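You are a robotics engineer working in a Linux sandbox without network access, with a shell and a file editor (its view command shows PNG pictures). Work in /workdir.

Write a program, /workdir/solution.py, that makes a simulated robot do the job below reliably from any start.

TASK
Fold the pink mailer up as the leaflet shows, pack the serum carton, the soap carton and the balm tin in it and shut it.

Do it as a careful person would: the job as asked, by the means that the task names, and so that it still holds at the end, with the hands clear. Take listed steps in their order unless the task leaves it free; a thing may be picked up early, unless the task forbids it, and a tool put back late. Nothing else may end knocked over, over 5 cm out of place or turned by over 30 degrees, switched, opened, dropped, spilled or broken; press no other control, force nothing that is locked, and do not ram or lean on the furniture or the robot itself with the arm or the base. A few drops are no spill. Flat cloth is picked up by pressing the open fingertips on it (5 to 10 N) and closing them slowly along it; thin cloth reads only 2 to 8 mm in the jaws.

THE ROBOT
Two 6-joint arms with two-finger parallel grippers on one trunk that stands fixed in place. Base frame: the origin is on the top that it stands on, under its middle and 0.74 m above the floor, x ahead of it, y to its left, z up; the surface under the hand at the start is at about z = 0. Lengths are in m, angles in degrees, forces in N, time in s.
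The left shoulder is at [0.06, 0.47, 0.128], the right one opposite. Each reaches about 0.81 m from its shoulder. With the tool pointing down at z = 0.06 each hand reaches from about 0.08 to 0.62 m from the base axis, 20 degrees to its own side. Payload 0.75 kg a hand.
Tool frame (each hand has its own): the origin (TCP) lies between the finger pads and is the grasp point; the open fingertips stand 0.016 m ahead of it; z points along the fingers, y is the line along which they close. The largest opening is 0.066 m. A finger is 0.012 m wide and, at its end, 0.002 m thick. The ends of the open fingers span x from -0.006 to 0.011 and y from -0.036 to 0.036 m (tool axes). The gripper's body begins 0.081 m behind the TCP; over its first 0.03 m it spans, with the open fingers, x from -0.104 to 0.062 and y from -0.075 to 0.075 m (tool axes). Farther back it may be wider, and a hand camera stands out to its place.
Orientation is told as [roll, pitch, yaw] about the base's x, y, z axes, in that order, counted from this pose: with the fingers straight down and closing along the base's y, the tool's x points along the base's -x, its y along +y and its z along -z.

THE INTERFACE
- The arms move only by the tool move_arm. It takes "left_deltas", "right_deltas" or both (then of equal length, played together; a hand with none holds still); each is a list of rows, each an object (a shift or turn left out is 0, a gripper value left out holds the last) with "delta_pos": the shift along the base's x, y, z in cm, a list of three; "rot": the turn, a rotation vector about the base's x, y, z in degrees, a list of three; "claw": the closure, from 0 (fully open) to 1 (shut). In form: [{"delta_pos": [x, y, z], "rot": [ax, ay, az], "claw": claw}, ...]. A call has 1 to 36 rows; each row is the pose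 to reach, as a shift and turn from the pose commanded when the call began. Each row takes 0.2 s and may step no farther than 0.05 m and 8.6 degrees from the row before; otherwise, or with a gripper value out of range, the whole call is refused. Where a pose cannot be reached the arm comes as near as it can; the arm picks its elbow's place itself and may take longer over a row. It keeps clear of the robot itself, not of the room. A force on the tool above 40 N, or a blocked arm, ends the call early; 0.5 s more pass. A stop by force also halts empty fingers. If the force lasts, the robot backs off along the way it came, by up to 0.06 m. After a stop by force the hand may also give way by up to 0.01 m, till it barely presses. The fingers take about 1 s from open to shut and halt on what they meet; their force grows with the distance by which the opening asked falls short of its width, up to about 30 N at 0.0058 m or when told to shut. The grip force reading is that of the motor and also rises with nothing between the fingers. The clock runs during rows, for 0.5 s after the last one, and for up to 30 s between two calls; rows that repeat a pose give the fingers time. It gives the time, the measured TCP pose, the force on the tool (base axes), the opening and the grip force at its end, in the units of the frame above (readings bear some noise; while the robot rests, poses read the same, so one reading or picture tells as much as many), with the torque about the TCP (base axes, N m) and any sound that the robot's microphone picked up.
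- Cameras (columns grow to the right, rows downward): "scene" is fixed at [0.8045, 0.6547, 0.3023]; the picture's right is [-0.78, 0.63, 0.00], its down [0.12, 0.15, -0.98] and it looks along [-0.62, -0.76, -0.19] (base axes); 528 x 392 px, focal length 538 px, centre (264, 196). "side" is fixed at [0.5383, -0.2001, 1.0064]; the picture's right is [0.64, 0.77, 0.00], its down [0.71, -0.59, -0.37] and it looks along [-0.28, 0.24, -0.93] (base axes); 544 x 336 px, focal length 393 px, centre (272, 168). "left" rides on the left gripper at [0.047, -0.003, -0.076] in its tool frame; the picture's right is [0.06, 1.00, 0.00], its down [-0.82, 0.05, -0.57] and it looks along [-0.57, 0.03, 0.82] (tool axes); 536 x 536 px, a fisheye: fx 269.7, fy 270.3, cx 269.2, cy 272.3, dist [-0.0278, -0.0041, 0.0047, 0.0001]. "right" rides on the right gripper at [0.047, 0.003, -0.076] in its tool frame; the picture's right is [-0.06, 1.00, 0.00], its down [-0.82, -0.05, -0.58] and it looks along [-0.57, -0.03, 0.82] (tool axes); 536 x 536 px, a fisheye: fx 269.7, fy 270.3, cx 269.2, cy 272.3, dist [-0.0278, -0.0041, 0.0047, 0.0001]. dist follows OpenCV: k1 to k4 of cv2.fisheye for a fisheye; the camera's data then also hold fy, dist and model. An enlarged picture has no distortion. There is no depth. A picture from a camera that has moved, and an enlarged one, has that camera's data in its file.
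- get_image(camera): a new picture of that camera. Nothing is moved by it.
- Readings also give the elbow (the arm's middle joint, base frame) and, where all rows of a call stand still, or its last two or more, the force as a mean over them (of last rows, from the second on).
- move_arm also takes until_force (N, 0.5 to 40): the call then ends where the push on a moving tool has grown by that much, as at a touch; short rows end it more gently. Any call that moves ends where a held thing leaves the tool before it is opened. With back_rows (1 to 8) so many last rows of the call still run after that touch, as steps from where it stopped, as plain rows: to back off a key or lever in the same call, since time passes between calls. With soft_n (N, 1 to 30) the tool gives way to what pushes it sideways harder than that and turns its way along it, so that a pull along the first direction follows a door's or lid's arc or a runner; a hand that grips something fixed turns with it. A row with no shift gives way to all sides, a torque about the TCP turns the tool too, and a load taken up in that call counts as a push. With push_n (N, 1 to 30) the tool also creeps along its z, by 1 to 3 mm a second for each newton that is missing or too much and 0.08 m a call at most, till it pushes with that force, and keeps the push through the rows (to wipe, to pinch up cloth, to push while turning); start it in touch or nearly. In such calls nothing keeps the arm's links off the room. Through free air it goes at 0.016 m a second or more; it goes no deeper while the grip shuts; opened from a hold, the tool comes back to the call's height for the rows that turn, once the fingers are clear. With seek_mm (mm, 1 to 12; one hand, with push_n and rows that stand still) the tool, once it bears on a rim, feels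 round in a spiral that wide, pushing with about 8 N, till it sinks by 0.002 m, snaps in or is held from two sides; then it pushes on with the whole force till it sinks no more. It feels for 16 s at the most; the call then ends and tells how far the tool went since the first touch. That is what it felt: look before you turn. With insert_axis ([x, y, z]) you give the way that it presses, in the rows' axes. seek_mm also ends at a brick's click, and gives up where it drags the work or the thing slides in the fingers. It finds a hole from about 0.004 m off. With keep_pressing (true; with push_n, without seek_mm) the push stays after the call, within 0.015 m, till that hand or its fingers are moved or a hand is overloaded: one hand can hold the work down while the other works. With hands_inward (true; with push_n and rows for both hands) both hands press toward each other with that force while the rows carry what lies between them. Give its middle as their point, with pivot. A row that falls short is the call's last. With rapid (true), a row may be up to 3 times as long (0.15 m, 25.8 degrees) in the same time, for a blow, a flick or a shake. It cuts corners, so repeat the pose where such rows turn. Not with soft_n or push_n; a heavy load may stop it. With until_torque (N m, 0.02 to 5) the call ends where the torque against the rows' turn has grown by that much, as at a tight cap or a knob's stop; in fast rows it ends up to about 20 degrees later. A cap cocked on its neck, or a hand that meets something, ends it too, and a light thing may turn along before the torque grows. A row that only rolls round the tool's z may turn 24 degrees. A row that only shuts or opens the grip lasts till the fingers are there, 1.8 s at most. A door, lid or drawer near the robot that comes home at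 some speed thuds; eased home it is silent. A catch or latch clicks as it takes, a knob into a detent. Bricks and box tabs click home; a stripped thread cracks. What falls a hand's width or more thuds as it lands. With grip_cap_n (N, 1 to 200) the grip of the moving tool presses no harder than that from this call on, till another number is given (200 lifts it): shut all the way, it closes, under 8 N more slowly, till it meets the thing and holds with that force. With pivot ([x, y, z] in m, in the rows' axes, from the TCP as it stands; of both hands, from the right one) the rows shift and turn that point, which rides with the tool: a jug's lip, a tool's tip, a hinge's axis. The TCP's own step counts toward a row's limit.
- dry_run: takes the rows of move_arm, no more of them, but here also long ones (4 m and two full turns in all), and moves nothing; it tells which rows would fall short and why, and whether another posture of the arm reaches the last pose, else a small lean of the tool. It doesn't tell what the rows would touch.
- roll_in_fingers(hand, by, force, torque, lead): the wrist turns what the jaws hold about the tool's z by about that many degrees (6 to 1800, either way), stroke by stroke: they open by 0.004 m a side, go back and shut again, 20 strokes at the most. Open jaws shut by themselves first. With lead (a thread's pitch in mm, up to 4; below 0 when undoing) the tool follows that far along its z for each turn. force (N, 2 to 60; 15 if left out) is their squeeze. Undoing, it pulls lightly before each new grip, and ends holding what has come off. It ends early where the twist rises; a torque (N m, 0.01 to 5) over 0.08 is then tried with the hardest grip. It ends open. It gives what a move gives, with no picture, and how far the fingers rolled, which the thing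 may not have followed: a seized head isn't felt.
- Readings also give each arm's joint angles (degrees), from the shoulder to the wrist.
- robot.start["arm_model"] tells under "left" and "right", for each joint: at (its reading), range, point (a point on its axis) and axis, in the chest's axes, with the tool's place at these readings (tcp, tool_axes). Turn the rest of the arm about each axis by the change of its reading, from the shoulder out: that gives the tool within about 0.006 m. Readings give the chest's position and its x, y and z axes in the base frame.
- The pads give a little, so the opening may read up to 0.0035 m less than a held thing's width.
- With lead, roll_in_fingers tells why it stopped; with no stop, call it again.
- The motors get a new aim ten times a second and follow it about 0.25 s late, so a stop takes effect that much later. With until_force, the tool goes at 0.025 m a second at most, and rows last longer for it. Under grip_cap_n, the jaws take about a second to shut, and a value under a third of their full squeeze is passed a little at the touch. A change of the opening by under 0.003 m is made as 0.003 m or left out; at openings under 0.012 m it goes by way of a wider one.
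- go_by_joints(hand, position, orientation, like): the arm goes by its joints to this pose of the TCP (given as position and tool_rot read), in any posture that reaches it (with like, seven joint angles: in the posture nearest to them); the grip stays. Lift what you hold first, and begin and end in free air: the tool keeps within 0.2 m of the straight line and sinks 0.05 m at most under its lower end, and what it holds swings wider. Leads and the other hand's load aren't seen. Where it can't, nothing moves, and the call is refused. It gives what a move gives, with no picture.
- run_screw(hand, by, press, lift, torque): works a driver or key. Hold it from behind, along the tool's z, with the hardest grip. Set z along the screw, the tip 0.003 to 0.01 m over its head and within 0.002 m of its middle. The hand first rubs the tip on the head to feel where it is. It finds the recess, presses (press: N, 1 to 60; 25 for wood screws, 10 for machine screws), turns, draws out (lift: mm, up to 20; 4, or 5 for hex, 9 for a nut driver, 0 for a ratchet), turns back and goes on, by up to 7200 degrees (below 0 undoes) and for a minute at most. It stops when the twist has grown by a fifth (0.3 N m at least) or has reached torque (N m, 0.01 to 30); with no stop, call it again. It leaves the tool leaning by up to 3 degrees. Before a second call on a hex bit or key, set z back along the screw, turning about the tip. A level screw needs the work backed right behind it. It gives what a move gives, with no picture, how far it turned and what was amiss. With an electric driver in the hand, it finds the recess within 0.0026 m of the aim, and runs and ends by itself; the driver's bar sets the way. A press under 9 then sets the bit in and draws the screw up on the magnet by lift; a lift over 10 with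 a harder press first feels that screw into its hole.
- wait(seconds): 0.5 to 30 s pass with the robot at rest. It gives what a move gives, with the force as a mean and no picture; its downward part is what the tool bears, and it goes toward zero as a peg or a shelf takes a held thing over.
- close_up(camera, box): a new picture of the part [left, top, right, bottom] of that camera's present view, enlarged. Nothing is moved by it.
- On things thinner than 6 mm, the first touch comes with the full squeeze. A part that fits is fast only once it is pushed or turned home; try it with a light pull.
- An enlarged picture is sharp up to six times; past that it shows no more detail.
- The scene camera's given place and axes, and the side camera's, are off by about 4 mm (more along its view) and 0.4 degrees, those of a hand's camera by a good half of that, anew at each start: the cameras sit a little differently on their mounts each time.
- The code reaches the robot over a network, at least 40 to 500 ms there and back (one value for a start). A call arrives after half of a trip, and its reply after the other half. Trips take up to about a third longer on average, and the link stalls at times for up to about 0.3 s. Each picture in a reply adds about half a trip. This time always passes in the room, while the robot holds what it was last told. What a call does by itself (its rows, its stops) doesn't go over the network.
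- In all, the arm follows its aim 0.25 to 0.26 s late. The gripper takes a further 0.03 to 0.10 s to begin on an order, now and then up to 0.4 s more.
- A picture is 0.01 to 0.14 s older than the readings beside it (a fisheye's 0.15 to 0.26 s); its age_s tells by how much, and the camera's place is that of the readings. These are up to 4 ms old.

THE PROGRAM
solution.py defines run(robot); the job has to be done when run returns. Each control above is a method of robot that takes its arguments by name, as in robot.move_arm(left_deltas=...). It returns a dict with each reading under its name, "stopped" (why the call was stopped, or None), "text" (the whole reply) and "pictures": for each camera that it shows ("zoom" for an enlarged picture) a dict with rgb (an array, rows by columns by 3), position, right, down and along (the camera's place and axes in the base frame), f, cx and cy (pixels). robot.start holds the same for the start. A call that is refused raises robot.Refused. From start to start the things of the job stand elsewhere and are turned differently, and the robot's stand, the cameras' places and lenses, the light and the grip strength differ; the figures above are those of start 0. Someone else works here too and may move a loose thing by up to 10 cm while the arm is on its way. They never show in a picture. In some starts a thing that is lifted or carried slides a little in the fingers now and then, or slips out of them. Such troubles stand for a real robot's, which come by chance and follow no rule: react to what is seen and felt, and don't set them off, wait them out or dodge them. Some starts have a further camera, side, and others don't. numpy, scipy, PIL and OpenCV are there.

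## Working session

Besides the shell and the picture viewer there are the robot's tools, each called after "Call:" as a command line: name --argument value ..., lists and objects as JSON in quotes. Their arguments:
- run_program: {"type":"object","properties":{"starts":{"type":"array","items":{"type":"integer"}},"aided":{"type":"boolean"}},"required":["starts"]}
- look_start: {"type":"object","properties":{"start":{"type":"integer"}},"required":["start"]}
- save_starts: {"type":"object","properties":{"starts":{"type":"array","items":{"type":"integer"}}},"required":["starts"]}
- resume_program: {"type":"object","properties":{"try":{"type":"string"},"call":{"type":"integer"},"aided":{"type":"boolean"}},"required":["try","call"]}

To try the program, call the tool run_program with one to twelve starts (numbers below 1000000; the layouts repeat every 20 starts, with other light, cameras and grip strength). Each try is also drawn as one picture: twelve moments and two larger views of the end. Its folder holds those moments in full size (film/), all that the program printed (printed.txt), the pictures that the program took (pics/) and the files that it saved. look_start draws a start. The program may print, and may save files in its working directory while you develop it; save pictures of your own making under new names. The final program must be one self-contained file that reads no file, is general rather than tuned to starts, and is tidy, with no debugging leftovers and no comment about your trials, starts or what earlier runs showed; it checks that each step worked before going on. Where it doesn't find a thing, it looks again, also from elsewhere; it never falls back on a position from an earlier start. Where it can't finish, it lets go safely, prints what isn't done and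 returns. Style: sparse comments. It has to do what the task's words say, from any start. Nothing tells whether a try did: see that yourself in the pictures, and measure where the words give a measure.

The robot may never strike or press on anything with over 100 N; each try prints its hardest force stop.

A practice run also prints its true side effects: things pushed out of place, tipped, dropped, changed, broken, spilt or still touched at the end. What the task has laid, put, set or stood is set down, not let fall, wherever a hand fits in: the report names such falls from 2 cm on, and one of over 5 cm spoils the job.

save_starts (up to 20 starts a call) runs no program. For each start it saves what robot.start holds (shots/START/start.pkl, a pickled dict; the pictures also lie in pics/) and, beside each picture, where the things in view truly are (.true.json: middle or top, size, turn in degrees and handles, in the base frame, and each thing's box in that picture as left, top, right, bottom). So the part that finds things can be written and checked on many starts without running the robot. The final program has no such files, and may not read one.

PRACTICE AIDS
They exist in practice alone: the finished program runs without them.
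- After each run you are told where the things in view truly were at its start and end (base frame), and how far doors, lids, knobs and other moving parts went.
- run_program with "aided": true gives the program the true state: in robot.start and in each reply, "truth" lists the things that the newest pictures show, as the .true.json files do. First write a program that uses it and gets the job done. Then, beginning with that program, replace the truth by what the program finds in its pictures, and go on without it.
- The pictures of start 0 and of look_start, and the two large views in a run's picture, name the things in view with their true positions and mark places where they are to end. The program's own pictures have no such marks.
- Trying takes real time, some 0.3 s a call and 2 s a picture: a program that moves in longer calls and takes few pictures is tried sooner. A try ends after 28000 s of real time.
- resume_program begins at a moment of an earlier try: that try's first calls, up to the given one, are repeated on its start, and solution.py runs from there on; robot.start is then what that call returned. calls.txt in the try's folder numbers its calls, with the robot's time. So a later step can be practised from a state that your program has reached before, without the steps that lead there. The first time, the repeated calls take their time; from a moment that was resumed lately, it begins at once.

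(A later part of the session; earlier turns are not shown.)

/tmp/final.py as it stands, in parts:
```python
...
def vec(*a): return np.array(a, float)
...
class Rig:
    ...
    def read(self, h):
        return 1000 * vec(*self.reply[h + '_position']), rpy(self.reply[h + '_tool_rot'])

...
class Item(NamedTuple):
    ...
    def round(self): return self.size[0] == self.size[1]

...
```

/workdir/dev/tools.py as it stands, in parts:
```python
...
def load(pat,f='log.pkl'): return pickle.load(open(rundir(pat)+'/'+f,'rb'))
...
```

```bash
cd /workdir; ls runs/075_start89; ls runs/075_start89/film; tail -20 runs/075_start89/printed.txt; cat dev/h.py; cat dev/devx.py
```

```text
calls.txt
dev.pkl
film
film.png
pics
printed.txt
solution.py
00_0s.png
01_45s.png
02_74s.png
03_119s.png
04_178s.png
05_263s.png
06_330s.png
07_459s.png
08_631s.png
09_823s.png
10_915s.png
11_1036s.png
calibrated [7, 8] [ 247.  -119.8   13. ] 0.53 0.89
Starting a step anew, as stopped in row 16 (left hand): the held thing left the tool; the commanded pose is now the measured one
Starting a step anew, as stopped in row 2 (left hand): the force on the tool passed its limit at 47 N (the readings are from after the stop); the commanded pose is now the measured one
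Starting a step anew, as stopped in row 2 (left hand): the force on the tool passed its limit at 48 N (the readings are from after the stop); the commanded pose is now the measured one
Starting a step anew, as the left hand cannot reach [225. -97.  70.]
Starting a step anew, as the left hand cannot reach [225. -98.  70.]
Starting a step anew, as the left hand cannot reach [225. -98.  71.]
Starting a step anew, as the left hand cannot reach [225. -97.  70.]
STUCK in pack_serum the left hand cannot reach [226. -97.  70.]
exec(open('/workdir/dev/tools.py').read().replace("os.path.abspath(__file__)","'/workdir/dev/tools.py'"))
exec(open('/workdir/dev/handmodel.py').read())


# ---- dev only
import sys, traceback, pickle, time
np.set_printoptions(suppress=True,linewidth=200,precision=1)
SHORT={'front wall':'front','back wall':'back','lid':'lid'}
for _w,_s in (('left',-1),('right',1)):
    for _a,_b in (('front ear','front ear'),('back ear','back ear'),('outer wall','outer'),('wall top','top'),('inner wall','inner'),('lid wing','wing')): SHORT[_w+' '+_a]=(_b,_s)
def truth(r): return {t['name'].replace('pink mailer ',''):t for t in r.get('truth',[])}
def tangles(r): return {SHORT.get(k,'tuck' if 'tuck' in k or 'flap' in k else k):t['now'] for k,t in truth(r).items() if 'now' in t}
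def sname(k): return k if isinstance(k,str) else ''.join(w[:2] for w in k[0].split())+'+-'[k[1]<0]
def tplace(T):
    c=np.array(T['pink mailer']['centre'])[:2]*1000; a=wrap(2*(T['pink mailer']['yaw']-90))/2
    loc={'front wall':(59,0),'back wall':(-59,0),'left outer wall':(0,-98),'right outer wall':(0,98)}
    A=np.array([(0,0)]+[loc[k] for k in loc if k in T]); B=np.array([c]+[np.array(T[k]['pivot'][:2])*1000 for k in loc if k in T])
    return least_squares(lambda x:np.r_[(A@Rz(x[2])[:2,:2].T+x[:2]-B).ravel(),(x[2]-a)*1.0],[*c,a]).x
DRY=False
class D: chunk={}; log=[]; looks=[]; marks={}; job=None; gauge=np.zeros(3); known={}; rig=None
def packed(view):
    v={k:x for k,x in view.items() if k not in('pink','light','rgb','tint')}; v['png']=cv2.imencode('.png',view['rgb'])[1]; return v
_call0=Rig.call
def _call(self,name,**args):
    reply=_call0(self,name,**args)
    D.known.update(truth(reply)); D.rig=self
    st=[(f.name,f.lineno) for f in traceback.extract_stack()[:-1] if f.filename.endswith('solution.py') and f.name not in('<lambda>','send','_chunked','go','travel','<module>','run')]
    D.log.append(dict(name=name,stack=st,args={k:(len(v) if 'deltas' in k else v) for k,v in args.items()},reply={k:v for k,v in reply.items() if k not in('pictures','arm_model')},
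        aim={h:tuple(a.aim) for h,a in self.arms.items()},pose={h:tuple(self.pose(h)) for h in HANDS},low={h:a.low for h,a in self.arms.items()},place=None if D.job is None else D.job.place.copy()))
    return reply
Rig.call=_call
def state_of(job):
    return dict(t=job.rig.reply['t'],p=job.rig.reply['right_position'],arms={h:dict(vars(a),aim=tuple(a.aim),sent=tuple(a.sent)) for h,a in job.rig.arms.items()},calls=len(D.log)+D.base,gauge=D.gauge,known=dict(D.known),
        job={k:pickle.loads(pickle.dumps(v)) for k,v in vars(job).items() if k not in('rig','shape','taken')},scene_fix=job.rig.scene_fix,heard=job.rig.heard,scene=dict(D.scene,rgb=D.scene['rgb'][...,:0]))
def restore(robot,S):
    rig=Rig(robot); rig.scene_fix=S['scene_fix']; rig.heard=S.get('heard',0); robot.start.setdefault('pictures',{})['scene']=D.scene=S['scene']
    for h,a in S['arms'].items():
        vars(rig.arms[h]).update(a)
        for k in ('aim','sent'): setattr(rig.arms[h],k,Pose(*a[k]))
    job=Job(rig,S['job']['place']); vars(job).update(S['job']); D.gauge=S['gauge']; D.known=dict(S['known']); D.base=S['calls']
    return job
_camera=Rig.camera; D.views=[]
def _cam(self,picture,name):
    v=_camera(self,picture,name)
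    if picture is not D.scene: D.views.append(v)
    return v
Rig.camera=_cam
def recorded(f,tag):
    def g(job,*a):
        D.views=[]; place,angles=job.place.copy(),dict(job.angles); out=f(job,*a)
        fresh={}
        for e in D.log[-len(D.views):]: fresh.update(truth(e['reply']))
        L=dict(tag=tag,call=len(D.log)+D.base,step=D.step,hand=a[0] if tag=='mailer' else 'left',names=a[1:] if tag=='mailer' else (a[0].name,),views=[packed(v) for v in D.views],place=place,angles=angles,truth=dict(D.known),fresh=fresh,gauge=D.gauge,
            poses={k:tuple(job.rig.pose(k)) for k in HANDS},out=out,fixed=True)
        if tag=='mailer': L.update(fit=job.shape.fit,got=(job.shape.place,job.shape.angles))
        D.looks.append(L); return out
    return g
_send=Rig.send
def _chunked(self,rows,**o):
    names=[f.name for f in traceback.extract_stack()]
    n=max([c for k,c in D.chunk.items() if k in names]+[0])
    if not n or DRY: return _send(self,rows,**o)
    for i in range(0,max(map(len,rows.values())),n): _send(self,{h:r[i:i+n] for h,r in rows.items()},**o)
Rig.send=_chunked
def dry_spot(job,item):
    return vec({'b':341,'so':268}.get(item.name[0],268 if item.name[1]=='o' else 198),225,9),Rz(float(__import__('os').environ.get('YAW',90)))
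def dev_run(robot,first=None,last=None,chunk={},flat=False):
    D.chunk=chunk; D.base=0; D.step='calibrate'; D.known.update(truth(robot.start)); job=None; D.scene=robot.start.get('pictures',{}).get('scene')
    if DRY: _seat=Job.seat_side; Job.seat_side=lambda j,s:(_seat(j,s),setattr(j.rig,'heard',2))
    if DRY: Job.measure=lambda *a:True; Job.spot=dry_spot; Job.gripping=lambda *a:None; Job.slide_of=lambda *a:np.zeros(3); Job.rate_in_box=lambda *a:1
    else: Job.measure=recorded(Job.measure,'mailer'); Job.spot=recorded(Job.spot,'item'); Job.slide_of=recorded(Job.slide_of,'held'); Job.rate_in_box=recorded(Job.rate_in_box,'stowed')
    try:
        if first and not flat: job=restore(robot,min(STATES,key=lambda S:abs(S.get('t',0)-robot.start['t'])+1000*abs(vec(*S.get('p',[0,0,0]))-robot.start['right_position']).sum()))
        elif DRY: rig=Rig(robot); [rig.jump(h,PARK[h]) for h in HANDS]; job=Job(rig,vec(*D.dry_place))
        else:
            rig=Rig(robot); job=Job(rig,calibrate(rig))
            if 'pink mailer' in D.known: D.gauge=job.place-tplace(D.known)
        D.job=job
        S=list(job.stages()); names=[s[0].__name__+('_'+getattr(s[1],'name',s[1]).split()[0] if s[1] else '') for s in S]
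        if flat:
            job.place=vec(250,10,0); job.angles={('outer',1):90}; Job.measure=lambda *a:True; Job.see=lambda j,h,*a:j.rise(h,135)
        elif not first: job.see('right')
        for name,stage in list(zip(names,S))[names.index(first) if first else 0:names.index(last)+1 if last else None]:
            D.step=name; D.marks[name]=state_of(job)
            if DRY: print('\n==',name,file=sys.stderr)
            job.do(*stage)
        print('DONE',D.step); D.marks['end']=state_of(job)
    except Stuck as e:
        print('STUCK in',D.step,e)
        if DRY: raise
    finally:
        if not DRY: pickle.dump(dict(log=D.log,looks=D.looks,marks=D.marks,base=D.base,gauge=D.gauge),open('dev.pkl','wb'))
```

```bash
cd /workdir; cat dev/items_ev.py; grep -l "held thing left" runs/*/printed.txt | while read f; do echo $f; grep -c "held thing left" $f; done 2>/dev/null | paste - - | tail -40; ls runs | wc -l
```

```text
exec(open('/workdir/dev/h.py').read())
def story(pat):
    d=dev(pat); last={}; print(pat,'gauge',d['gauge'])
    for i,e in enumerate(d['log'],d['base']+1):
        r=e['reply']; T=truth(r); st='/'.join(f for f,_ in e['stack'] if f not in('dev_run','_call','do','g','look'))
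        if r.get('stopped'): print('  ',i,st,'STOP',r['stopped'][:50],e['pose']['left'][0].round(),r['text'][-200:].replace('\n',' ') if 'thud' in r['text'] else '')
        for it in ITEMS:
            if it.name in T:
                c=1000*vec(*T[it.name]['centre'])
                if it.name in last and abs(c-last[it.name]).max()>3 and c[1]>100 : print('  ',i,st,it.name[:5],last[it.name],'->',c,'yaw',T[it.name]['yaw'],'tilt',T[it.name]['tilt'],'hand',e['pose']['left'][0].round())
                last[it.name]=c
    for L in d['looks']:
        if L['tag']=='item':
            t=L['truth'][L['names'][0]]; c=1000*vec(*t['centre']); c[2]=1000*t['foot_top_z'][0]; c[:2]+=d['gauge'][:2]
            print('   ',L['names'][0][:2],'z%d'%L['poses']['left'][0][2],None if L['out'] is None else (L['out'][0]-c).round().astype(int),end='')
    print()
for p in sys.argv[1:]: story(p)
runs/040_start4/printed.txt	2
runs/042_start4/printed.txt	1
runs/043_start4/printed.txt	1
runs/066_start49/printed.txt	1
runs/069_start69/printed.txt	1
runs/069_start79/printed.txt	2
runs/075_start89/printed.txt	1
162
```

View /workdir/runs/075_start89/film.png

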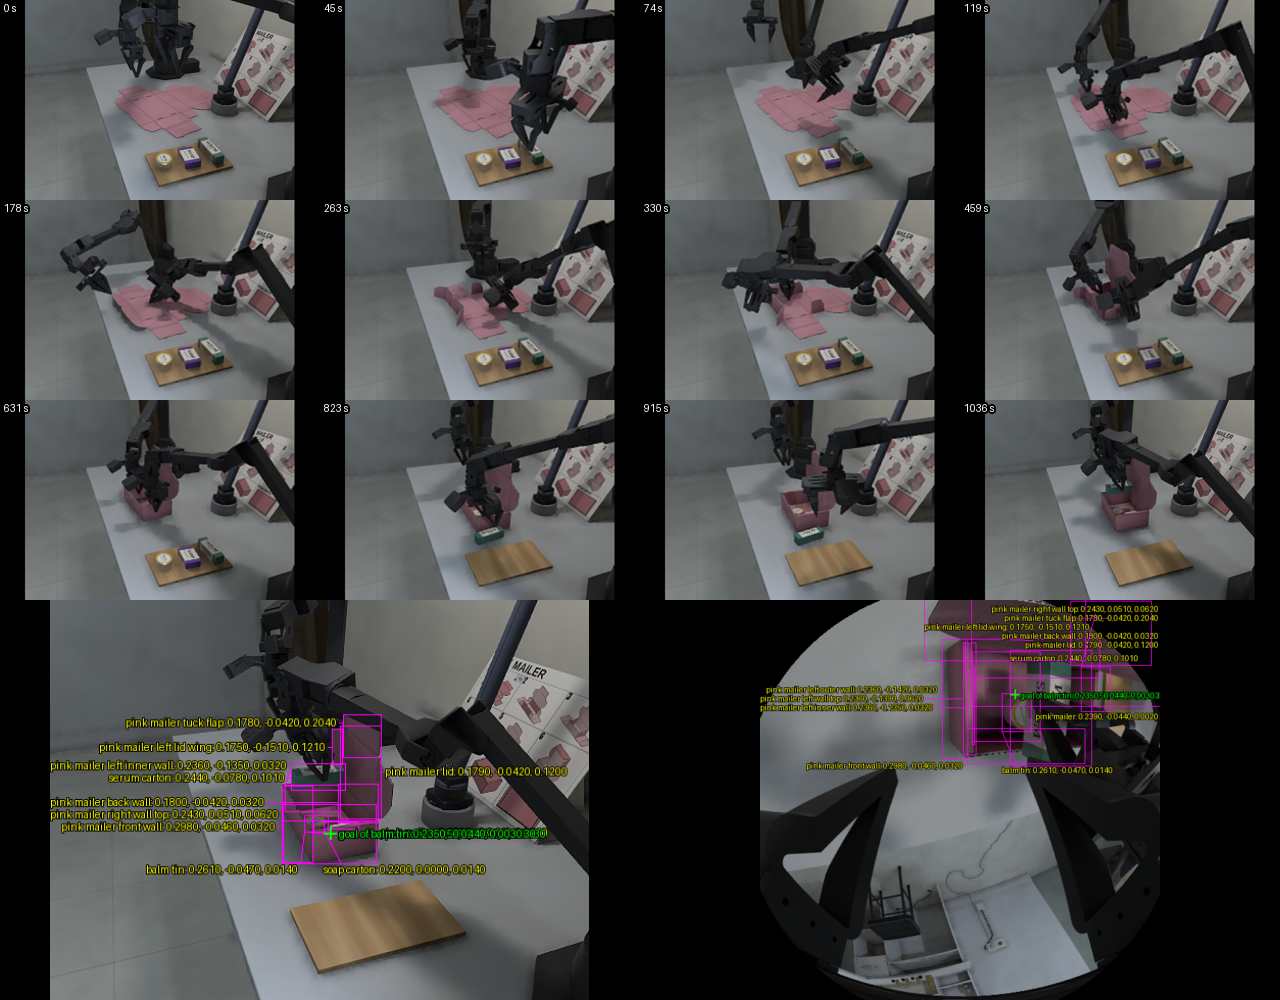

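```bash
cd /workdir; python3 dev/items_ev.py 066_start49 069_start69 069_start79 2>&1 | cut -c1-260; for r in 066_start49 069_start69 069_start79; do cat runs/$r/printed.txt | cut -c1-200; done; cat dev/kin.py | tail -60
```

```text
066_start49 gauge [-2.2 -1.1 -0. ]
   48 pack STOP stopped in row 5 (left hand): the held thing left  [340. 222.  83.] 
   63 pack balm  [340. 224.  20.] -> [339. 223.  99.] yaw 85.0 tilt 0 hand [338. 222.  99.]
   86 pack soap  [265. 233.  20.] -> [269. 230.  99.] yaw 86.0 tilt 0 hand [267. 231.  96.]
   109 pack serum [197. 230.  23.] -> [197. 230. 104.] yaw 91.0 tilt 0 hand [195. 220. 100.]
    ba z150 [0 0 0]    ba z54 [1 0 0]    ba z149 [0 0 0]    ba z55 [0 0 0]    ba z107 [ 1 -1 -2]    so z150 [ 0 -1  0]    so z55 [ 1 -1  0]    so z112 [ 1  0 -2]    se z149 [-1  0  0]    se z56 [1 0 0]    se z108 [ 0  0 -2]
069_start69 gauge [-1.5 -0.7  0.1]
   217 close_side/roll_side STOP stopped in row 7 (left hand): the held thing left  [265. -41.   5.] 
   344 pack STOP stopped in row 6 (left hand): the held thing left  [339. 221.  83.] 
   365 pack balm  [340. 222.  20.] -> [341. 221.  99.] yaw 82.0 tilt 0 hand [339. 221.  98.]
   391 pack soap  [266. 233.  20.] -> [268. 233. 100.] yaw 85.0 tilt 1 hand [266. 232.  98.]
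   415 pack serum [196. 230.  24.] -> [197. 230. 104.] yaw 92.0 tilt 0 hand [195. 221.  98.]
    ba z149 [0 0 0]    ba z55 [0 0 0]    ba z149 [ 0 -1  0]    ba z53 [0 0 0]    ba z110 [ 0  0 -2]    so z149 [ 0 -1  0]    so z55 [ 0 -1  0]    so z108 [ 0  1 -2]    se z149 [-2 -1  0]    se z56 [ 0 -1  0]    se z107 [ 0  0 -2]
069_start79 gauge [-5.5  2.9  0.6]
   90 lift_front/lift/against STOP stopped in row 8 (left hand): the force on the too [ 260. -154.    5.] 
   117 lift_front/lift/against STOP stopped in row 7 (left hand): the force on the too [ 255. -151.    4.] 
   444 pack balm  [336. 210.  20.] -> [338. 211. 100.] yaw 87.0 tilt 0 hand [328. 212.  98.]
   472 pack STOP stopped in row 6 (left hand): the held thing left  [253. 223.  81.] 
   493 pack soap  [262. 221.  20.] -> [263. 220. 100.] yaw 81.0 tilt 0 hand [253. 223.  97.]
   523 pack serum [193. 219.  24.] -> [193. 220. 103.] yaw 90.0 tilt 0 hand [184. 215.  96.]
   524 pack STOP stopped in row 10 (left hand): the held thing left [236. 175. 102.] 
   524 pack serum [193. 220. 103.] -> [225. 189.  24.] yaw 31.0 tilt 0 hand [236. 175. 102.]
   543 pack serum [224. 190.  23.] -> [226. 189. 103.] yaw 31.0 tilt 0 hand [209. 187.  96.]
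    ba z149 [-5  1  0]    ba z53 [-5  0  0]    ba z106 [ 0  0 -2]    so z149 [-4  1  0]    so z54 [-5  0  0]    so z150 [-4 -1  0]    so z54 [-5 -1  0]    so z114 [-2 -1 -2]    se z149 None    se z150 [-8 -2  0]    se z53 [-4 -2  0]    se z149 [-6  1  0]    se
calibrated [7, 8] [ 247.  -120.7   13. ] 0.48 0.96
Starting a step anew, as stopped in row 5 (left hand): the held thing left the tool; the commanded pose is now the measured one
held balm tin 0.95 [-0.3 -0.  -1. ] [0. 0. 0.] 46.8
held soap carton 0.95 [-1.9 -0.   0.2] [-0. -1. -0.] 43.3
held serum carton 0.91 [ 0.6  0.  -2. ] [-0.  1. -0.] 28.1
DONE pack_serum
calibrated [7, 8] [ 247.7 -120.1   13.1] 0.51 0.92
Starting a step anew, as stopped in row 6 (left hand): the held thing left the tool; the commanded pose is now the measured one
held balm tin 0.82 [ 3.3  0.  -5.9] [ 0. -6.  0.] 46.5
held soap carton 0.94 [ 0.  -0.   0.5] [-0.  1.  0.] 43.2
held serum carton 0.82 [ 1.2  0.  -2. ] [-0.  -1.7  0. ] 28.1
DONE shut
calibrated [7, 8] [273.5 -84.3  34. ] 0.94 0.98
Starting a step anew, as stopped in row 8 (left hand): the force on the tool passed its limit at 40 N (the readings are from after the stop); the commanded pose is now the measured one
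Starting a step anew, as stopped in row 7 (left hand): the force on the tool passed its limit at 40 N (the readings are from after the stop); the commanded pose is now the measured one
held balm tin 0.8 [-1.7 -0.   3.7] [ 0.   5.5 -0. ] 46.6
Starting a step anew, as stopped in row 6 (left hand): the held thing left the tool; the commanded pose is now the measured one
held soap carton 0.87 [ 0.5  0.  -5.7] [-0.  -2.8 -0. ] 43.0
Starting a step anew, as stopped in row 10 (left hand): the held thing left the tool; the commanded pose is now the measured one
held serum carton 0.66 [  3.1   0.  -12.7] [-0.   4.8 -0. ] 27.9
DONE shut


def shoulder(h): return vec(60, 470 * SIDE[h], 128)


def chain(h, q):
    m, p = -SIDE[h], shoulder(h)
    R = Rz(m * q[0])
    axes = [m * UP, R[:, 1], R[:, 1]]
    R = R @ Ry(q[1])
    elbow = p + R @ ELBOW
    R = R @ Ry(q[2])
    wrist = elbow + R[:, 2] * FORE
    axes.append(m * R[:, 2])
    R = R @ Rz(m * q[3])
    axes.append(R[:, 1])
    R = R @ Ry(q[4]) @ Rz(m * q[5])
    axes.append(m * R[:, 2])
    return wrist + R[:, 2] * HAND, R, np.array([p, p, elbow, elbow, wrist, wrist]), np.array(axes)


def fk(h, q): return chain(h, q)[:2]


def ik(h, p, R):
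    m, upper, bend = -SIDE[h], np.linalg.norm(ELBOW), atan(ELBOW[0], ELBOW[2])
    w = p - R[:, 2] * HAND - shoulder(h)
    a, r = atan(w[1], w[0]), np.hypot(w[0], w[1])
    e = np.degrees(np.arccos(np.clip((w @ w - upper ** 2 - FORE ** 2) / (2 * upper * FORE), -1, 1)))
    s = atan(r, w[2]) - atan(FORE * sin(e), upper + FORE * cos(e))
    W = (Rz(a) @ Ry(s + e)).T @ R
    return vec(m * a, s - bend, e + bend, m * atan(W[1, 2], W[0, 2]),
               atan(np.hypot(W[0, 2], W[1, 2]), W[2, 2]), m * atan(W[2, 1], -W[2, 0]))


def margin(h, pose):
    """Degrees left before the pose runs into a joint limit, a stretched arm or a straight wrist."""
    q = ik(h, *pose.tool)
    return min(q[2] - 22, 170 - q[2], 66 - q[1], q[1] + 100, 122 - q[4], q[4] - 12, 168 - abs(q[5]), 150 - abs(q[3]))


def reachable(h, pose):
    """The pose itself or, high enough up, the nearest one within the arm's stretch."""
    for pull in range(0, 41 if pose.at[2] > 75 else 1, 4):
        near = pose.but(at=pose.at + pull * unit((shoulder(h) - pose.at) * [1, 1, 0]))
        if margin(h, near) > -3:
            return near
    raise Stuck('the %s hand cannot reach %s' % (h, pose.at.round()))


def droop(h, q, push=np.zeros(3)):
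    """Each joint's sag under the arm's weight and its push, and half the width of its friction band."""
    p, R, P, A = chain(h, q)
    masses = [((P[1] + P[2]) / 2, .8, 2), ((P[2] + P[4]) / 2, .75, 3), (P[4] + R @ [-20, 0, 100], .8, 6)]
    load = vec(*[sum(np.cross(c - P[j], -.0098 * m * UP) @ A[j] for c, m, n in masses if j < n) for j in range(6)])
    pushed = (np.cross(p + R @ TIP - P, push / 1000) * A).sum(1)
    return (load * [.25, .155, .195, .55, .4, .5] - pushed * [.8, .3, .35, .9, .45, 3],
            vec(.26, .2, .55, .2, .12, .35) + abs(load) * [0, .07, 0, .2, .4, 0])
```

```bash
cd /workdir; cat dev/handmodel.py; cat dev/sim.py; cat mk; cat mkfinal; sed -n 1,200p dev/base.py
```

```text
from scipy.spatial import cKDTree
def _box(x0,x1,y0,y1,z0,z1,st=8):
    g=[np.linspace(a,b,max(2,int(abs(b-a)/st)+1)) for a,b in ((x0,x1),(y0,y1),(z0,z1))]
    P=np.stack(np.meshgrid(*g,indexing='ij'),-1); m=np.ones(P.shape[:3],bool); m[1:-1,1:-1,1:-1]=False
    return P[m]
_BODY=np.r_[_box(-33,33,-75,75,-112,-88),_box(15,58,-11,11,-104,-80),_box(-125,-72,-25,25,-148,-97),_box(-72,-30,-15,15,-150,-125),_box(-32,32,-32,32,-245,-112,12)]
def _finger(w):
    out=[]
    for z in np.arange(0,-89,-4.):
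        x0,x1=-np.interp(-z,[0,58],[5,31]),np.interp(-z,[0,58],[5,24]); y0=w/2+np.interp(-z,[0,58],[0,5.5]); y1=w/2+np.interp(-z,[0,45],[2,24])
        out+=[(x,y*s,z) for x in np.linspace(x0,x1,4) for y in (y0,y1) for s in (1,-1)]
    return np.array(out)
def hand_points(h,pose,arm=True):
    P=pose.at+np.r_[_BODY,_finger(pose.width)]@pose.axes.T
    return P
def clearance(poses):
    if np.linalg.norm(poses['left'].at-poses['right'].at)>380: return 99
    return cKDTree(hand_points('left',poses['left'])).query(hand_points('right',poses['right']),distance_upper_bound=99)[0].min()

def panel_points(angles,place,least=8):
    F=frames(angles,placed(place)); out=[]; names=[]
    for n,v in PANELS.items():
        P=v[3]; g=np.stack(np.meshgrid(np.arange(P[:,0].min(),P[:,0].max()+.1,4),np.arange(P[:,1].min(),P[:,1].max()+.1,4)),-1).reshape(-1,2)
        g=np.array([p for p in g if cv2.pointPolygonTest(P.astype(np.float32),tuple(map(float,p)),True)>-.5]+list(P))
        X=F[n][0]+np.c_[g,np.full(len(g),1.5)]@F[n][1].T; X=X[X[:,2]>least]; out+=list(X); names+=[n]*len(X)
    return np.array(out).reshape(-1,3),names
# offline dry run of solution.py against an ideal robot: catches exceptions, reach and hand-to-hand clearance
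import sys,pickle,os,io,contextlib
os.makedirs('/tmp/dry',exist_ok=True); os.chdir('/tmp/dry')
exec(compile(open('/workdir/solution.py').read(),'/workdir/solution.py','exec'))
exec(open('/workdir/dev/handmodel.py').read())
start=pickle.load(open('/workdir/runs/023_start4/log.pkl','rb'))[0][2]; D.dry_place=eval(os.environ.get('PLACE','279,-128,4'))
if 'STATES' in globals(): STATES=STATES[:1]; STATE=STATES[0]
OVER=True; WHERE=[]
class Ideal:
    class Refused(Exception): pass
    def __init__(s):
        s.plan={}; s.done=0; s.start=start; s.n=0; s.t=0; s.rig=None; s.key=None; s.tree=None
        s.cmd={h:(1000*vec(*start[h+'_position']),rpy(start[h+'_tool_rot'])) for h in HANDS}; s.w={h:66. for h in HANDS}
        if 'STATE' in globals():
            s.cmd={h:STATE['arms'][h]['sent'][:2] for h in HANDS}; s.w={h:STATE['arms'][h]['sent'][2] for h in HANDS}; s.start=s.reply()
    def reply(s):
        r=dict(start,t=s.t,stopped=None,text='')
        for h in HANDS:
            p,R=s.cmd[h]
            if s.rig:
                q=ik(h,p,R); a=s.rig.arms[h]; sag,band=droop(h,q,a.aim.push); p,R=fk(h,q+sag-a.way*band*.9-a.trim)
            r[h+'_position']=list(p/1000); r[h+'_tool_rot']=list(Rotation.from_matrix(R@DOWN).as_euler('xyz',degrees=True)); r[h+'_grip_width']=s.w[h]/1000
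        return r
    def move_arm(s,left_deltas=None,right_deltas=None,**k):
        s.n+=1; base=dict(s.cmd); worst=(99,0); near={}; low={}; items={}
        job=JOB[0] if JOB else None; key=job and (tuple(job.angles.items()),tuple(job.place))
        if job and key!=s.key: s.key=key; X,s.names=panel_points(job.angles,job.place); s.tree=cKDTree(X) if len(X) else None
        for i in range(len(left_deltas or right_deltas)):
            for h,d in (('left',left_deltas),('right',right_deltas)):
                if d: s.cmd[h]=(base[h][0]+10*vec(*d[i]['delta_pos']),rv(d[i]['rot'])@base[h][1]); s.w[h]=66*(1-d[i]['claw'])
            s.t+=.2
            true={}
            for h in HANDS:
                q=ik(h,*s.cmd[h]); a=s.rig.arms[h]; push=(s.plan[h][s.done+i].push if h in s.plan and s.done+i<len(s.plan[h]) else a.aim.push)
                true[h]=fk(h,q+droop(h,q,push)[0]+a.offset); true[h]=(true[h][0]-a.low*UP,true[h][1])
            worst=min(worst,(clearance({h:Pose(p+R@TIP,R,s.w[h]) for h,(p,R) in true.items()}),i))
            for h,(p,R) in true.items():
                P=hand_points(h,Pose(p+R@TIP,R,s.w[h])); body=((P-p-R@TIP)@R[:,2]<-70)
                m=(P[:,1]>138)&(P[:,0]>160)&(P[:,0]<385)
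                if m.any() and 'pack' not in WHERE and D.step[:6] not in('fold_t','fold_w','shut'): items[h]=min(items.get(h,99),P[m,2].min())
                low[h]=min(low.get(h,99),P[body,2].min())
                if s.tree is not None and (left_deltas if h=='left' else right_deltas):
                    d,k=s.tree.query(P,distance_upper_bound=30); a=d.argmin()
                    if d[a]<near.get(h,(5,))[0]: near[h]=(d[a],sname(s.names[k[a]]),i,(P[a]-p-R@TIP)@R)
        s.done+=i+1
        for h,v in near.items(): print('!',s.n,'/'.join(WHERE[-3:]),h,'%.0f from %s row %d at'%v[:3],v[3].round(),file=sys.stderr)
        for h,v in low.items():
            if v<8: print('!',s.n,'/'.join(WHERE[-3:]),h,'body at z %.0f'%v,file=sys.stderr)
        for h,v in items.items():
            if v<48: print('!',s.n,'/'.join(WHERE[-3:]),h,'over the items at z %.0f'%v,file=sys.stderr)
        s.t+=.5
        if worst[0]<15: print('!',s.n,'/'.join(WHERE[-3:]),'hands clear by %.0f at row %d'%worst,file=sys.stderr)
        return s.reply()
    def go_by_joints(s,hand,position,orientation): s.n+=1; s.cmd[hand]=(1000*vec(*position),rpy(orientation)); return s.reply()
    def wait(s,seconds): s.n+=1; s.t+=seconds; return s.reply()
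    def get_image(s,camera): s.n+=1; return s.reply()
    def close_up(s,camera,box): s.n+=1; r=s.reply(); r['pictures']={'zoom':r['pictures'][camera]}; return r
_i=Rig.__init__
def _init(self,robot): _i(self,robot); robot.rig=self
Rig.__init__=_init
JOB=[]
_h=Hands.__init__
def _hinit(self,*a): _h(self,*a); JOB[:]=[self]
Hands.__init__=_hinit
_g=Rig.go
def _go(self,step=25.,turn=6.,hold=0,lead=.9,**paths):
    self.robot.plan=divided(paths,{h:self.arms[h].aim for h in paths},step,turn); self.robot.done=0
    r=_g(self,step,turn,hold,lead,**paths); self.robot.plan={}; return r
Rig.go=_go
DRY=True
_c=Rig.call
def _cc(self,name,**a):
    WHERE[:]=[f.name for f in traceback.extract_stack() if f.filename.endswith('solution.py') and f.name not in('<lambda>','send','go','<module>','run','dev_run','until','against','do','_chunked')][1:]
    return _c(self,name,**a)
Rig.call=_cc
R=Ideal()
with contextlib.redirect_stdout(io.StringIO()): run(R)
print('\ndry ok',R.n,'calls',round(R.t),'s')
#!/bin/bash
# usage: mk 'dev_run args' ['run globs', step]
cd /workdir/dev; cat $(cat LIB) > ../solution.py
if [ -n "$2" ]; then python3 -c "
import base64,glob,pickle,sys
out=[]
for pat in '$2'.split():
    f=sorted(glob.glob('/workdir/runs/'+pat))[-1]; d=pickle.load(open(f+'/dev.pkl','rb')); S=d['marks']['$3']
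    if 't' not in S: r=[e['reply'] for e in d['log'][:S['calls']-d['base']] if 'right_position' in e['reply']][-1]; S['t']=r['t']; S['p']=r['right_position']
    out.append(S); print(f,'resume at call',S['calls'],file=sys.stderr)
print('import base64\nSTATES=pickle.loads(base64.b64decode(%r))'%base64.b64encode(pickle.dumps(out)))" >> ../solution.py; fi
echo "def run(robot): dev_run(robot,$1)" >> ../solution.py; python3 -m py_compile ../solution.py; date
#!/usr/bin/env python3
import re,sys
parts=[open('/workdir/dev/'+f).read() for f in open('/workdir/dev/LIB').read().split() if f!='devx.py']
doc='"""Folds the mailer, packs the three items in it and shuts it. Lengths are in mm, angles in degrees, forces in N."""\n'
text=doc+'\n\n\n'.join(p.strip('\n') for p in parts)+'\n'
text=''.join(l for l in text.splitlines(True) if not l.rstrip().endswith('# dev'))
open(sys.argv[1] if len(sys.argv)>1 else '/workdir/solution.py','w').write(re.sub(r'\n{4,}','\n\n\n',text))
import contextlib
import re
from typing import NamedTuple
import cv2
import numpy as np
from scipy import ndimage as ndi
from scipy.optimize import least_squares
from scipy.spatial.transform import Rotation

HANDS = ('left', 'right')
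SIDE = {'left': 1, 'right': -1}
DOWN = np.diag([-1., 1., -1.])
UP = np.array([0., 0., 1.])


def vec(*a): return np.array(a, float)
def unit(v): return v / np.linalg.norm(v)
def sin(a): return np.sin(np.radians(a))
def cos(a): return np.cos(np.radians(a))
def atan(y, x): return np.degrees(np.arctan2(y, x))
def wrap(a): return (a + 180) % 360 - 180
def rv(v): return cv2.Rodrigues(np.radians(np.array(v, float)))[0]
def vr(R): return np.degrees(Rotation.from_matrix(R).as_rotvec())
def Rx(a): return np.array([[1, 0, 0], [0, cos(a), -sin(a)], [0, sin(a), cos(a)]])
def Ry(a): return np.array([[cos(a), 0, sin(a)], [0, 1, 0], [-sin(a), 0, cos(a)]])
def Rz(a): return np.array([[cos(a), -sin(a), 0], [sin(a), cos(a), 0], [0, 0, 1]])
def rpy(a): return Rz(a[2]) @ Ry(a[1]) @ Rx(a[0]) @ DOWN


def ori(heading, lean, spin=0):
    """Fingers leaning from straight down toward heading; with no spin they close level."""
    return Rz(heading) @ Ry(-lean) @ Rz(spin) @ DOWN
```

```bash
cd /workdir; cat > /tmp/lay.py <<'E'
exec(open('/workdir/dev/h.py').read())
import json,glob
for s in range(20):
    T={}
    for f in glob.glob(f'/workdir/shots/{s}/pics/*.true.json')+glob.glob(f'/workdir/shots/{s}/*.true.json'):
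        j=json.load(open(f)); j=j if isinstance(j,list) else j.get('things',j)
        for t in j: T[t['name']]=t
    print(s,' | '.join('%s %s %s'%(k[:5],(1000*vec(*T[k]['centre'])).round()[:2],T[k].get('yaw')) for k in T if 'mailer' not in k and 'centre' in T[k]))
E
python3 /tmp/lay.py; cat dev/tools.py | head -60
```

```text
0 serum [211. 226.] 91.0 | soap  [281. 227.] 84.0 | balm  [354. 216.] 88.0 | order [283. 223.] 88.0
1 serum [199. 258.] 79.0 | soap  [268. 245.] 72.0 | balm  [338. 220.] 76.0
2 serum [204. 222.] 109.0 | soap  [270. 245.] 102.0 | balm  [344. 257.] 106.0 | order [273. 242.] 106.0
3 serum [191. 237.] 98.0 | soap  [260. 247.] 91.0 | balm  [335. 245.] 95.0 | order [263. 243.] 95.0
4 serum [198. 230.] 88.0 | soap  [268. 228.] 81.0 | balm  [341. 213.] 85.0 | order [270. 224.] 85.0
5 serum [193. 210.] 97.0 | soap  [263. 218.] 90.0 | balm  [337. 215.] 94.0 | order [265. 214.] 94.0
6 serum [200. 242.] 76.0 | soap  [268. 225.] 69.0 | balm  [336. 196.] 73.0
7 serum [215. 195.] 114.0 | soap  [278. 225.] 107.0 | balm  [350. 244.] 111.0 | order [282. 222.] 111.0
8 serum [201. 237.] 94.0 | soap  [271. 243.] 87.0 | balm  [345. 236.] 91.0 | order [273. 239.] 91.0
9 serum [197. 230.] 92.0 | soap  [267. 233.] 85.0 | balm  [341. 223.] 89.0 | order [269. 229.] 89.0
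10 serum [202. 244.] 92.0 | soap  [272. 246.] 85.0 | balm  [346. 237.] 89.0 | order [274. 242.] 89.0
11 serum [207. 242.] 75.0 | soap  [275. 225.] 68.0 | balm  [343. 195.] 72.0 | order [276. 220.] 72.0
12 serum [190. 219.] 109.0 | soap  [256. 242.] 102.0 | balm  [330. 255.] 106.0 | order [259. 239.] 106.0
13 serum [212. 244.] 98.0 | soap  [281. 254.] 91.0 | balm  [356. 252.] 95.0 | order [284. 250.] 95.0
14 serum [211. 217.] 94.0 | soap  [281. 223.] 87.0 | balm  [355. 216.] 91.0 | order [283. 219.] 91.0
15 serum [196. 228.] 103.0 | soap  [264. 243.] 96.0 | balm  [339. 247.] 100.0 | order [267. 239.] 100.0
16 serum [189. 200.] 104.0 | soap  [257. 217.] 97.0 | balm  [331. 223.] 101.0 | order [260. 213.] 101.0
17 serum [207. 229.] 97.0 | soap  [277. 238.] 90.0 | balm  [351. 235.] 94.0 | order [279. 234.] 94.0
18 serum [202. 211.] 95.0 | soap  [271. 217.] 88.0 | balm  [346. 211.] 92.0 | order [274. 213.] 92.0
19 serum [194. 220.] 90.0 | soap  [264. 220.] 83.0 | balm  [338. 209.] 87.0 | order [266. 216.] 87.0
import sys,glob,json,os
from PIL import Image, ImageDraw
_d=os.path.dirname(os.path.abspath(__file__))
for _f in open(_d+'/LIB').read().split(): exec(compile(open(_d+'/'+_f).read(),_f,'exec'))
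sys.path.insert(0,_d+'/..')
from sheet import sheet
SLOTS = [vec((18.4, 89.7), (43.6, 89.7), (43.6, 94.5), (18.4, 94.5)) * [a, b] for a in (1, -1) for b in (1, -1)]
def rundir(pat): return sorted(glob.glob('/workdir/runs/'+pat))[-1]
def load(pat,f='log.pkl'): return pickle.load(open(rundir(pat)+'/'+f,'rb'))
def dense(P,step=4.):
    out=[]
    for a,b in zip(P,np.roll(P,-1,0)):
        n=max(1,int(np.linalg.norm(b-a)/step)); out+=[a+(b-a)*k/n for k in range(n)]
    return np.array(out)
def overlay(c,place,q={},scale=1,gain=1.0):
    im=cv2.resize(np.clip(c['rgb']*gain,0,255).astype(np.uint8),None,fx=scale,fy=scale,interpolation=cv2.INTER_CUBIC)
    F=frames(q,placed(place))
    for n,P in [(n,v[3]) for n,v in PANELS.items()]+[('floor',s) for s in SLOTS]:
        P=dense(P); X=F[n][0]+np.c_[P,np.full(len(P),CARD/2)]@F[n][1].T
        uv=project(c,X)*scale-0.5
        if np.abs(uv).max()<5000: cv2.polylines(im,[np.round(uv*16).astype(np.int32)],True,(0,255,0),1,cv2.LINE_AA,4)
    return im
class Fake:
    def __init__(s,start): s.start=start
def zooms(pat,cols=4,scale=.75,gain=1.5,kind='zoom',pick=None):
    fs=[f for f in sorted(glob.glob(rundir(pat)+'/pics/*'+kind+'.png')) if '/000_' not in f]
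    if pick is not None: fs=[fs[i] for i in pick]
    sheet([np.clip(np.array(Image.open(f))[...,:3]*gain,0,255).astype(np.uint8) for f in fs],min(cols,len(fs)),'/workdir/v/a.png',scale,[os.path.basename(f)[:-4] for f in fs])
def dev(pat): return load(pat,'dev.pkl')
def trace(pat,a=0,b=9999,hands=HANDS,only=None,full=False):
    d=dev(pat) if isinstance(pat,str) else pat; last={}; pl=None; n=len(d['log'])
    if a<0: a+=n+d['base']+1
    for i,e in enumerate(d['log'],d['base']+1):
        r=e['reply']; T=truth(r); st='/'.join(f for f,_ in e['stack'] if f not in('dev_run','_call','until','against','do','t_measure','gather','look','zoom'))
        show=a<=i<=b and (only is None or only in st)
        if 'pink mailer' in T: pl=tplace(T)+d['gauge']
        A=tangles(r); ch={k:v for k,v in A.items() if abs(v-last.get(k,0))>1.5}; last.update(ch)
        if e['name'] in('get_image','close_up'):
            if show and (ch or e['name']=='close_up' and e['args']['camera']=='scene'): print(i,'   see',pl,' '.join('%s=%.0f'%(sname(k),v) for k,v in ch.items()))
            continue
        if not show: continue
        out='%d %s:%d'%(i,st[-44:],e['stack'][-1][1] if e['stack'] else 0); p,R=placed(e['place'] if e['place'] is not None else [0,0,0])
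        for h in hands:
            if h+'_deltas' in e['args'] or full or r.get('stopped'):
                at=R.T@(e['pose'][h][0]-p); aim=R.T@(e['aim'][h][0]-p); f=R.T@vec(*r[h+'_wrist_force']); push=R.T@e['aim'][h][3]
                out+=' |%s %s d%s F%s P%s w%.1f'%(h[0].upper(),at.round().astype(int),(at-aim),f.round().astype(int),push.round().astype(int),1000*r[h+'_grip_width'])
        if pl is not None and e['place'] is not None and abs((pl-e['place'])*[1,1,2]).max()>2.5: out+=' M%s'%(pl-e['place'])
        if ch: out+=' '+' '.join('%s=%.0f'%(sname(k),v) for k,v in ch.items())
        if r.get('stopped'): out+=' STOP '+r['stopped'][:60]
        if 'click' in r['text']: out+=' CLICK%d'%r['text'].count('click')
        print(re.sub(r'\[ +','[',re.sub(' +',' ',out)))
def unpack(v):
    v=dict(v); v['rgb']=cv2.imdecode(v.pop('png'),1); return v
```

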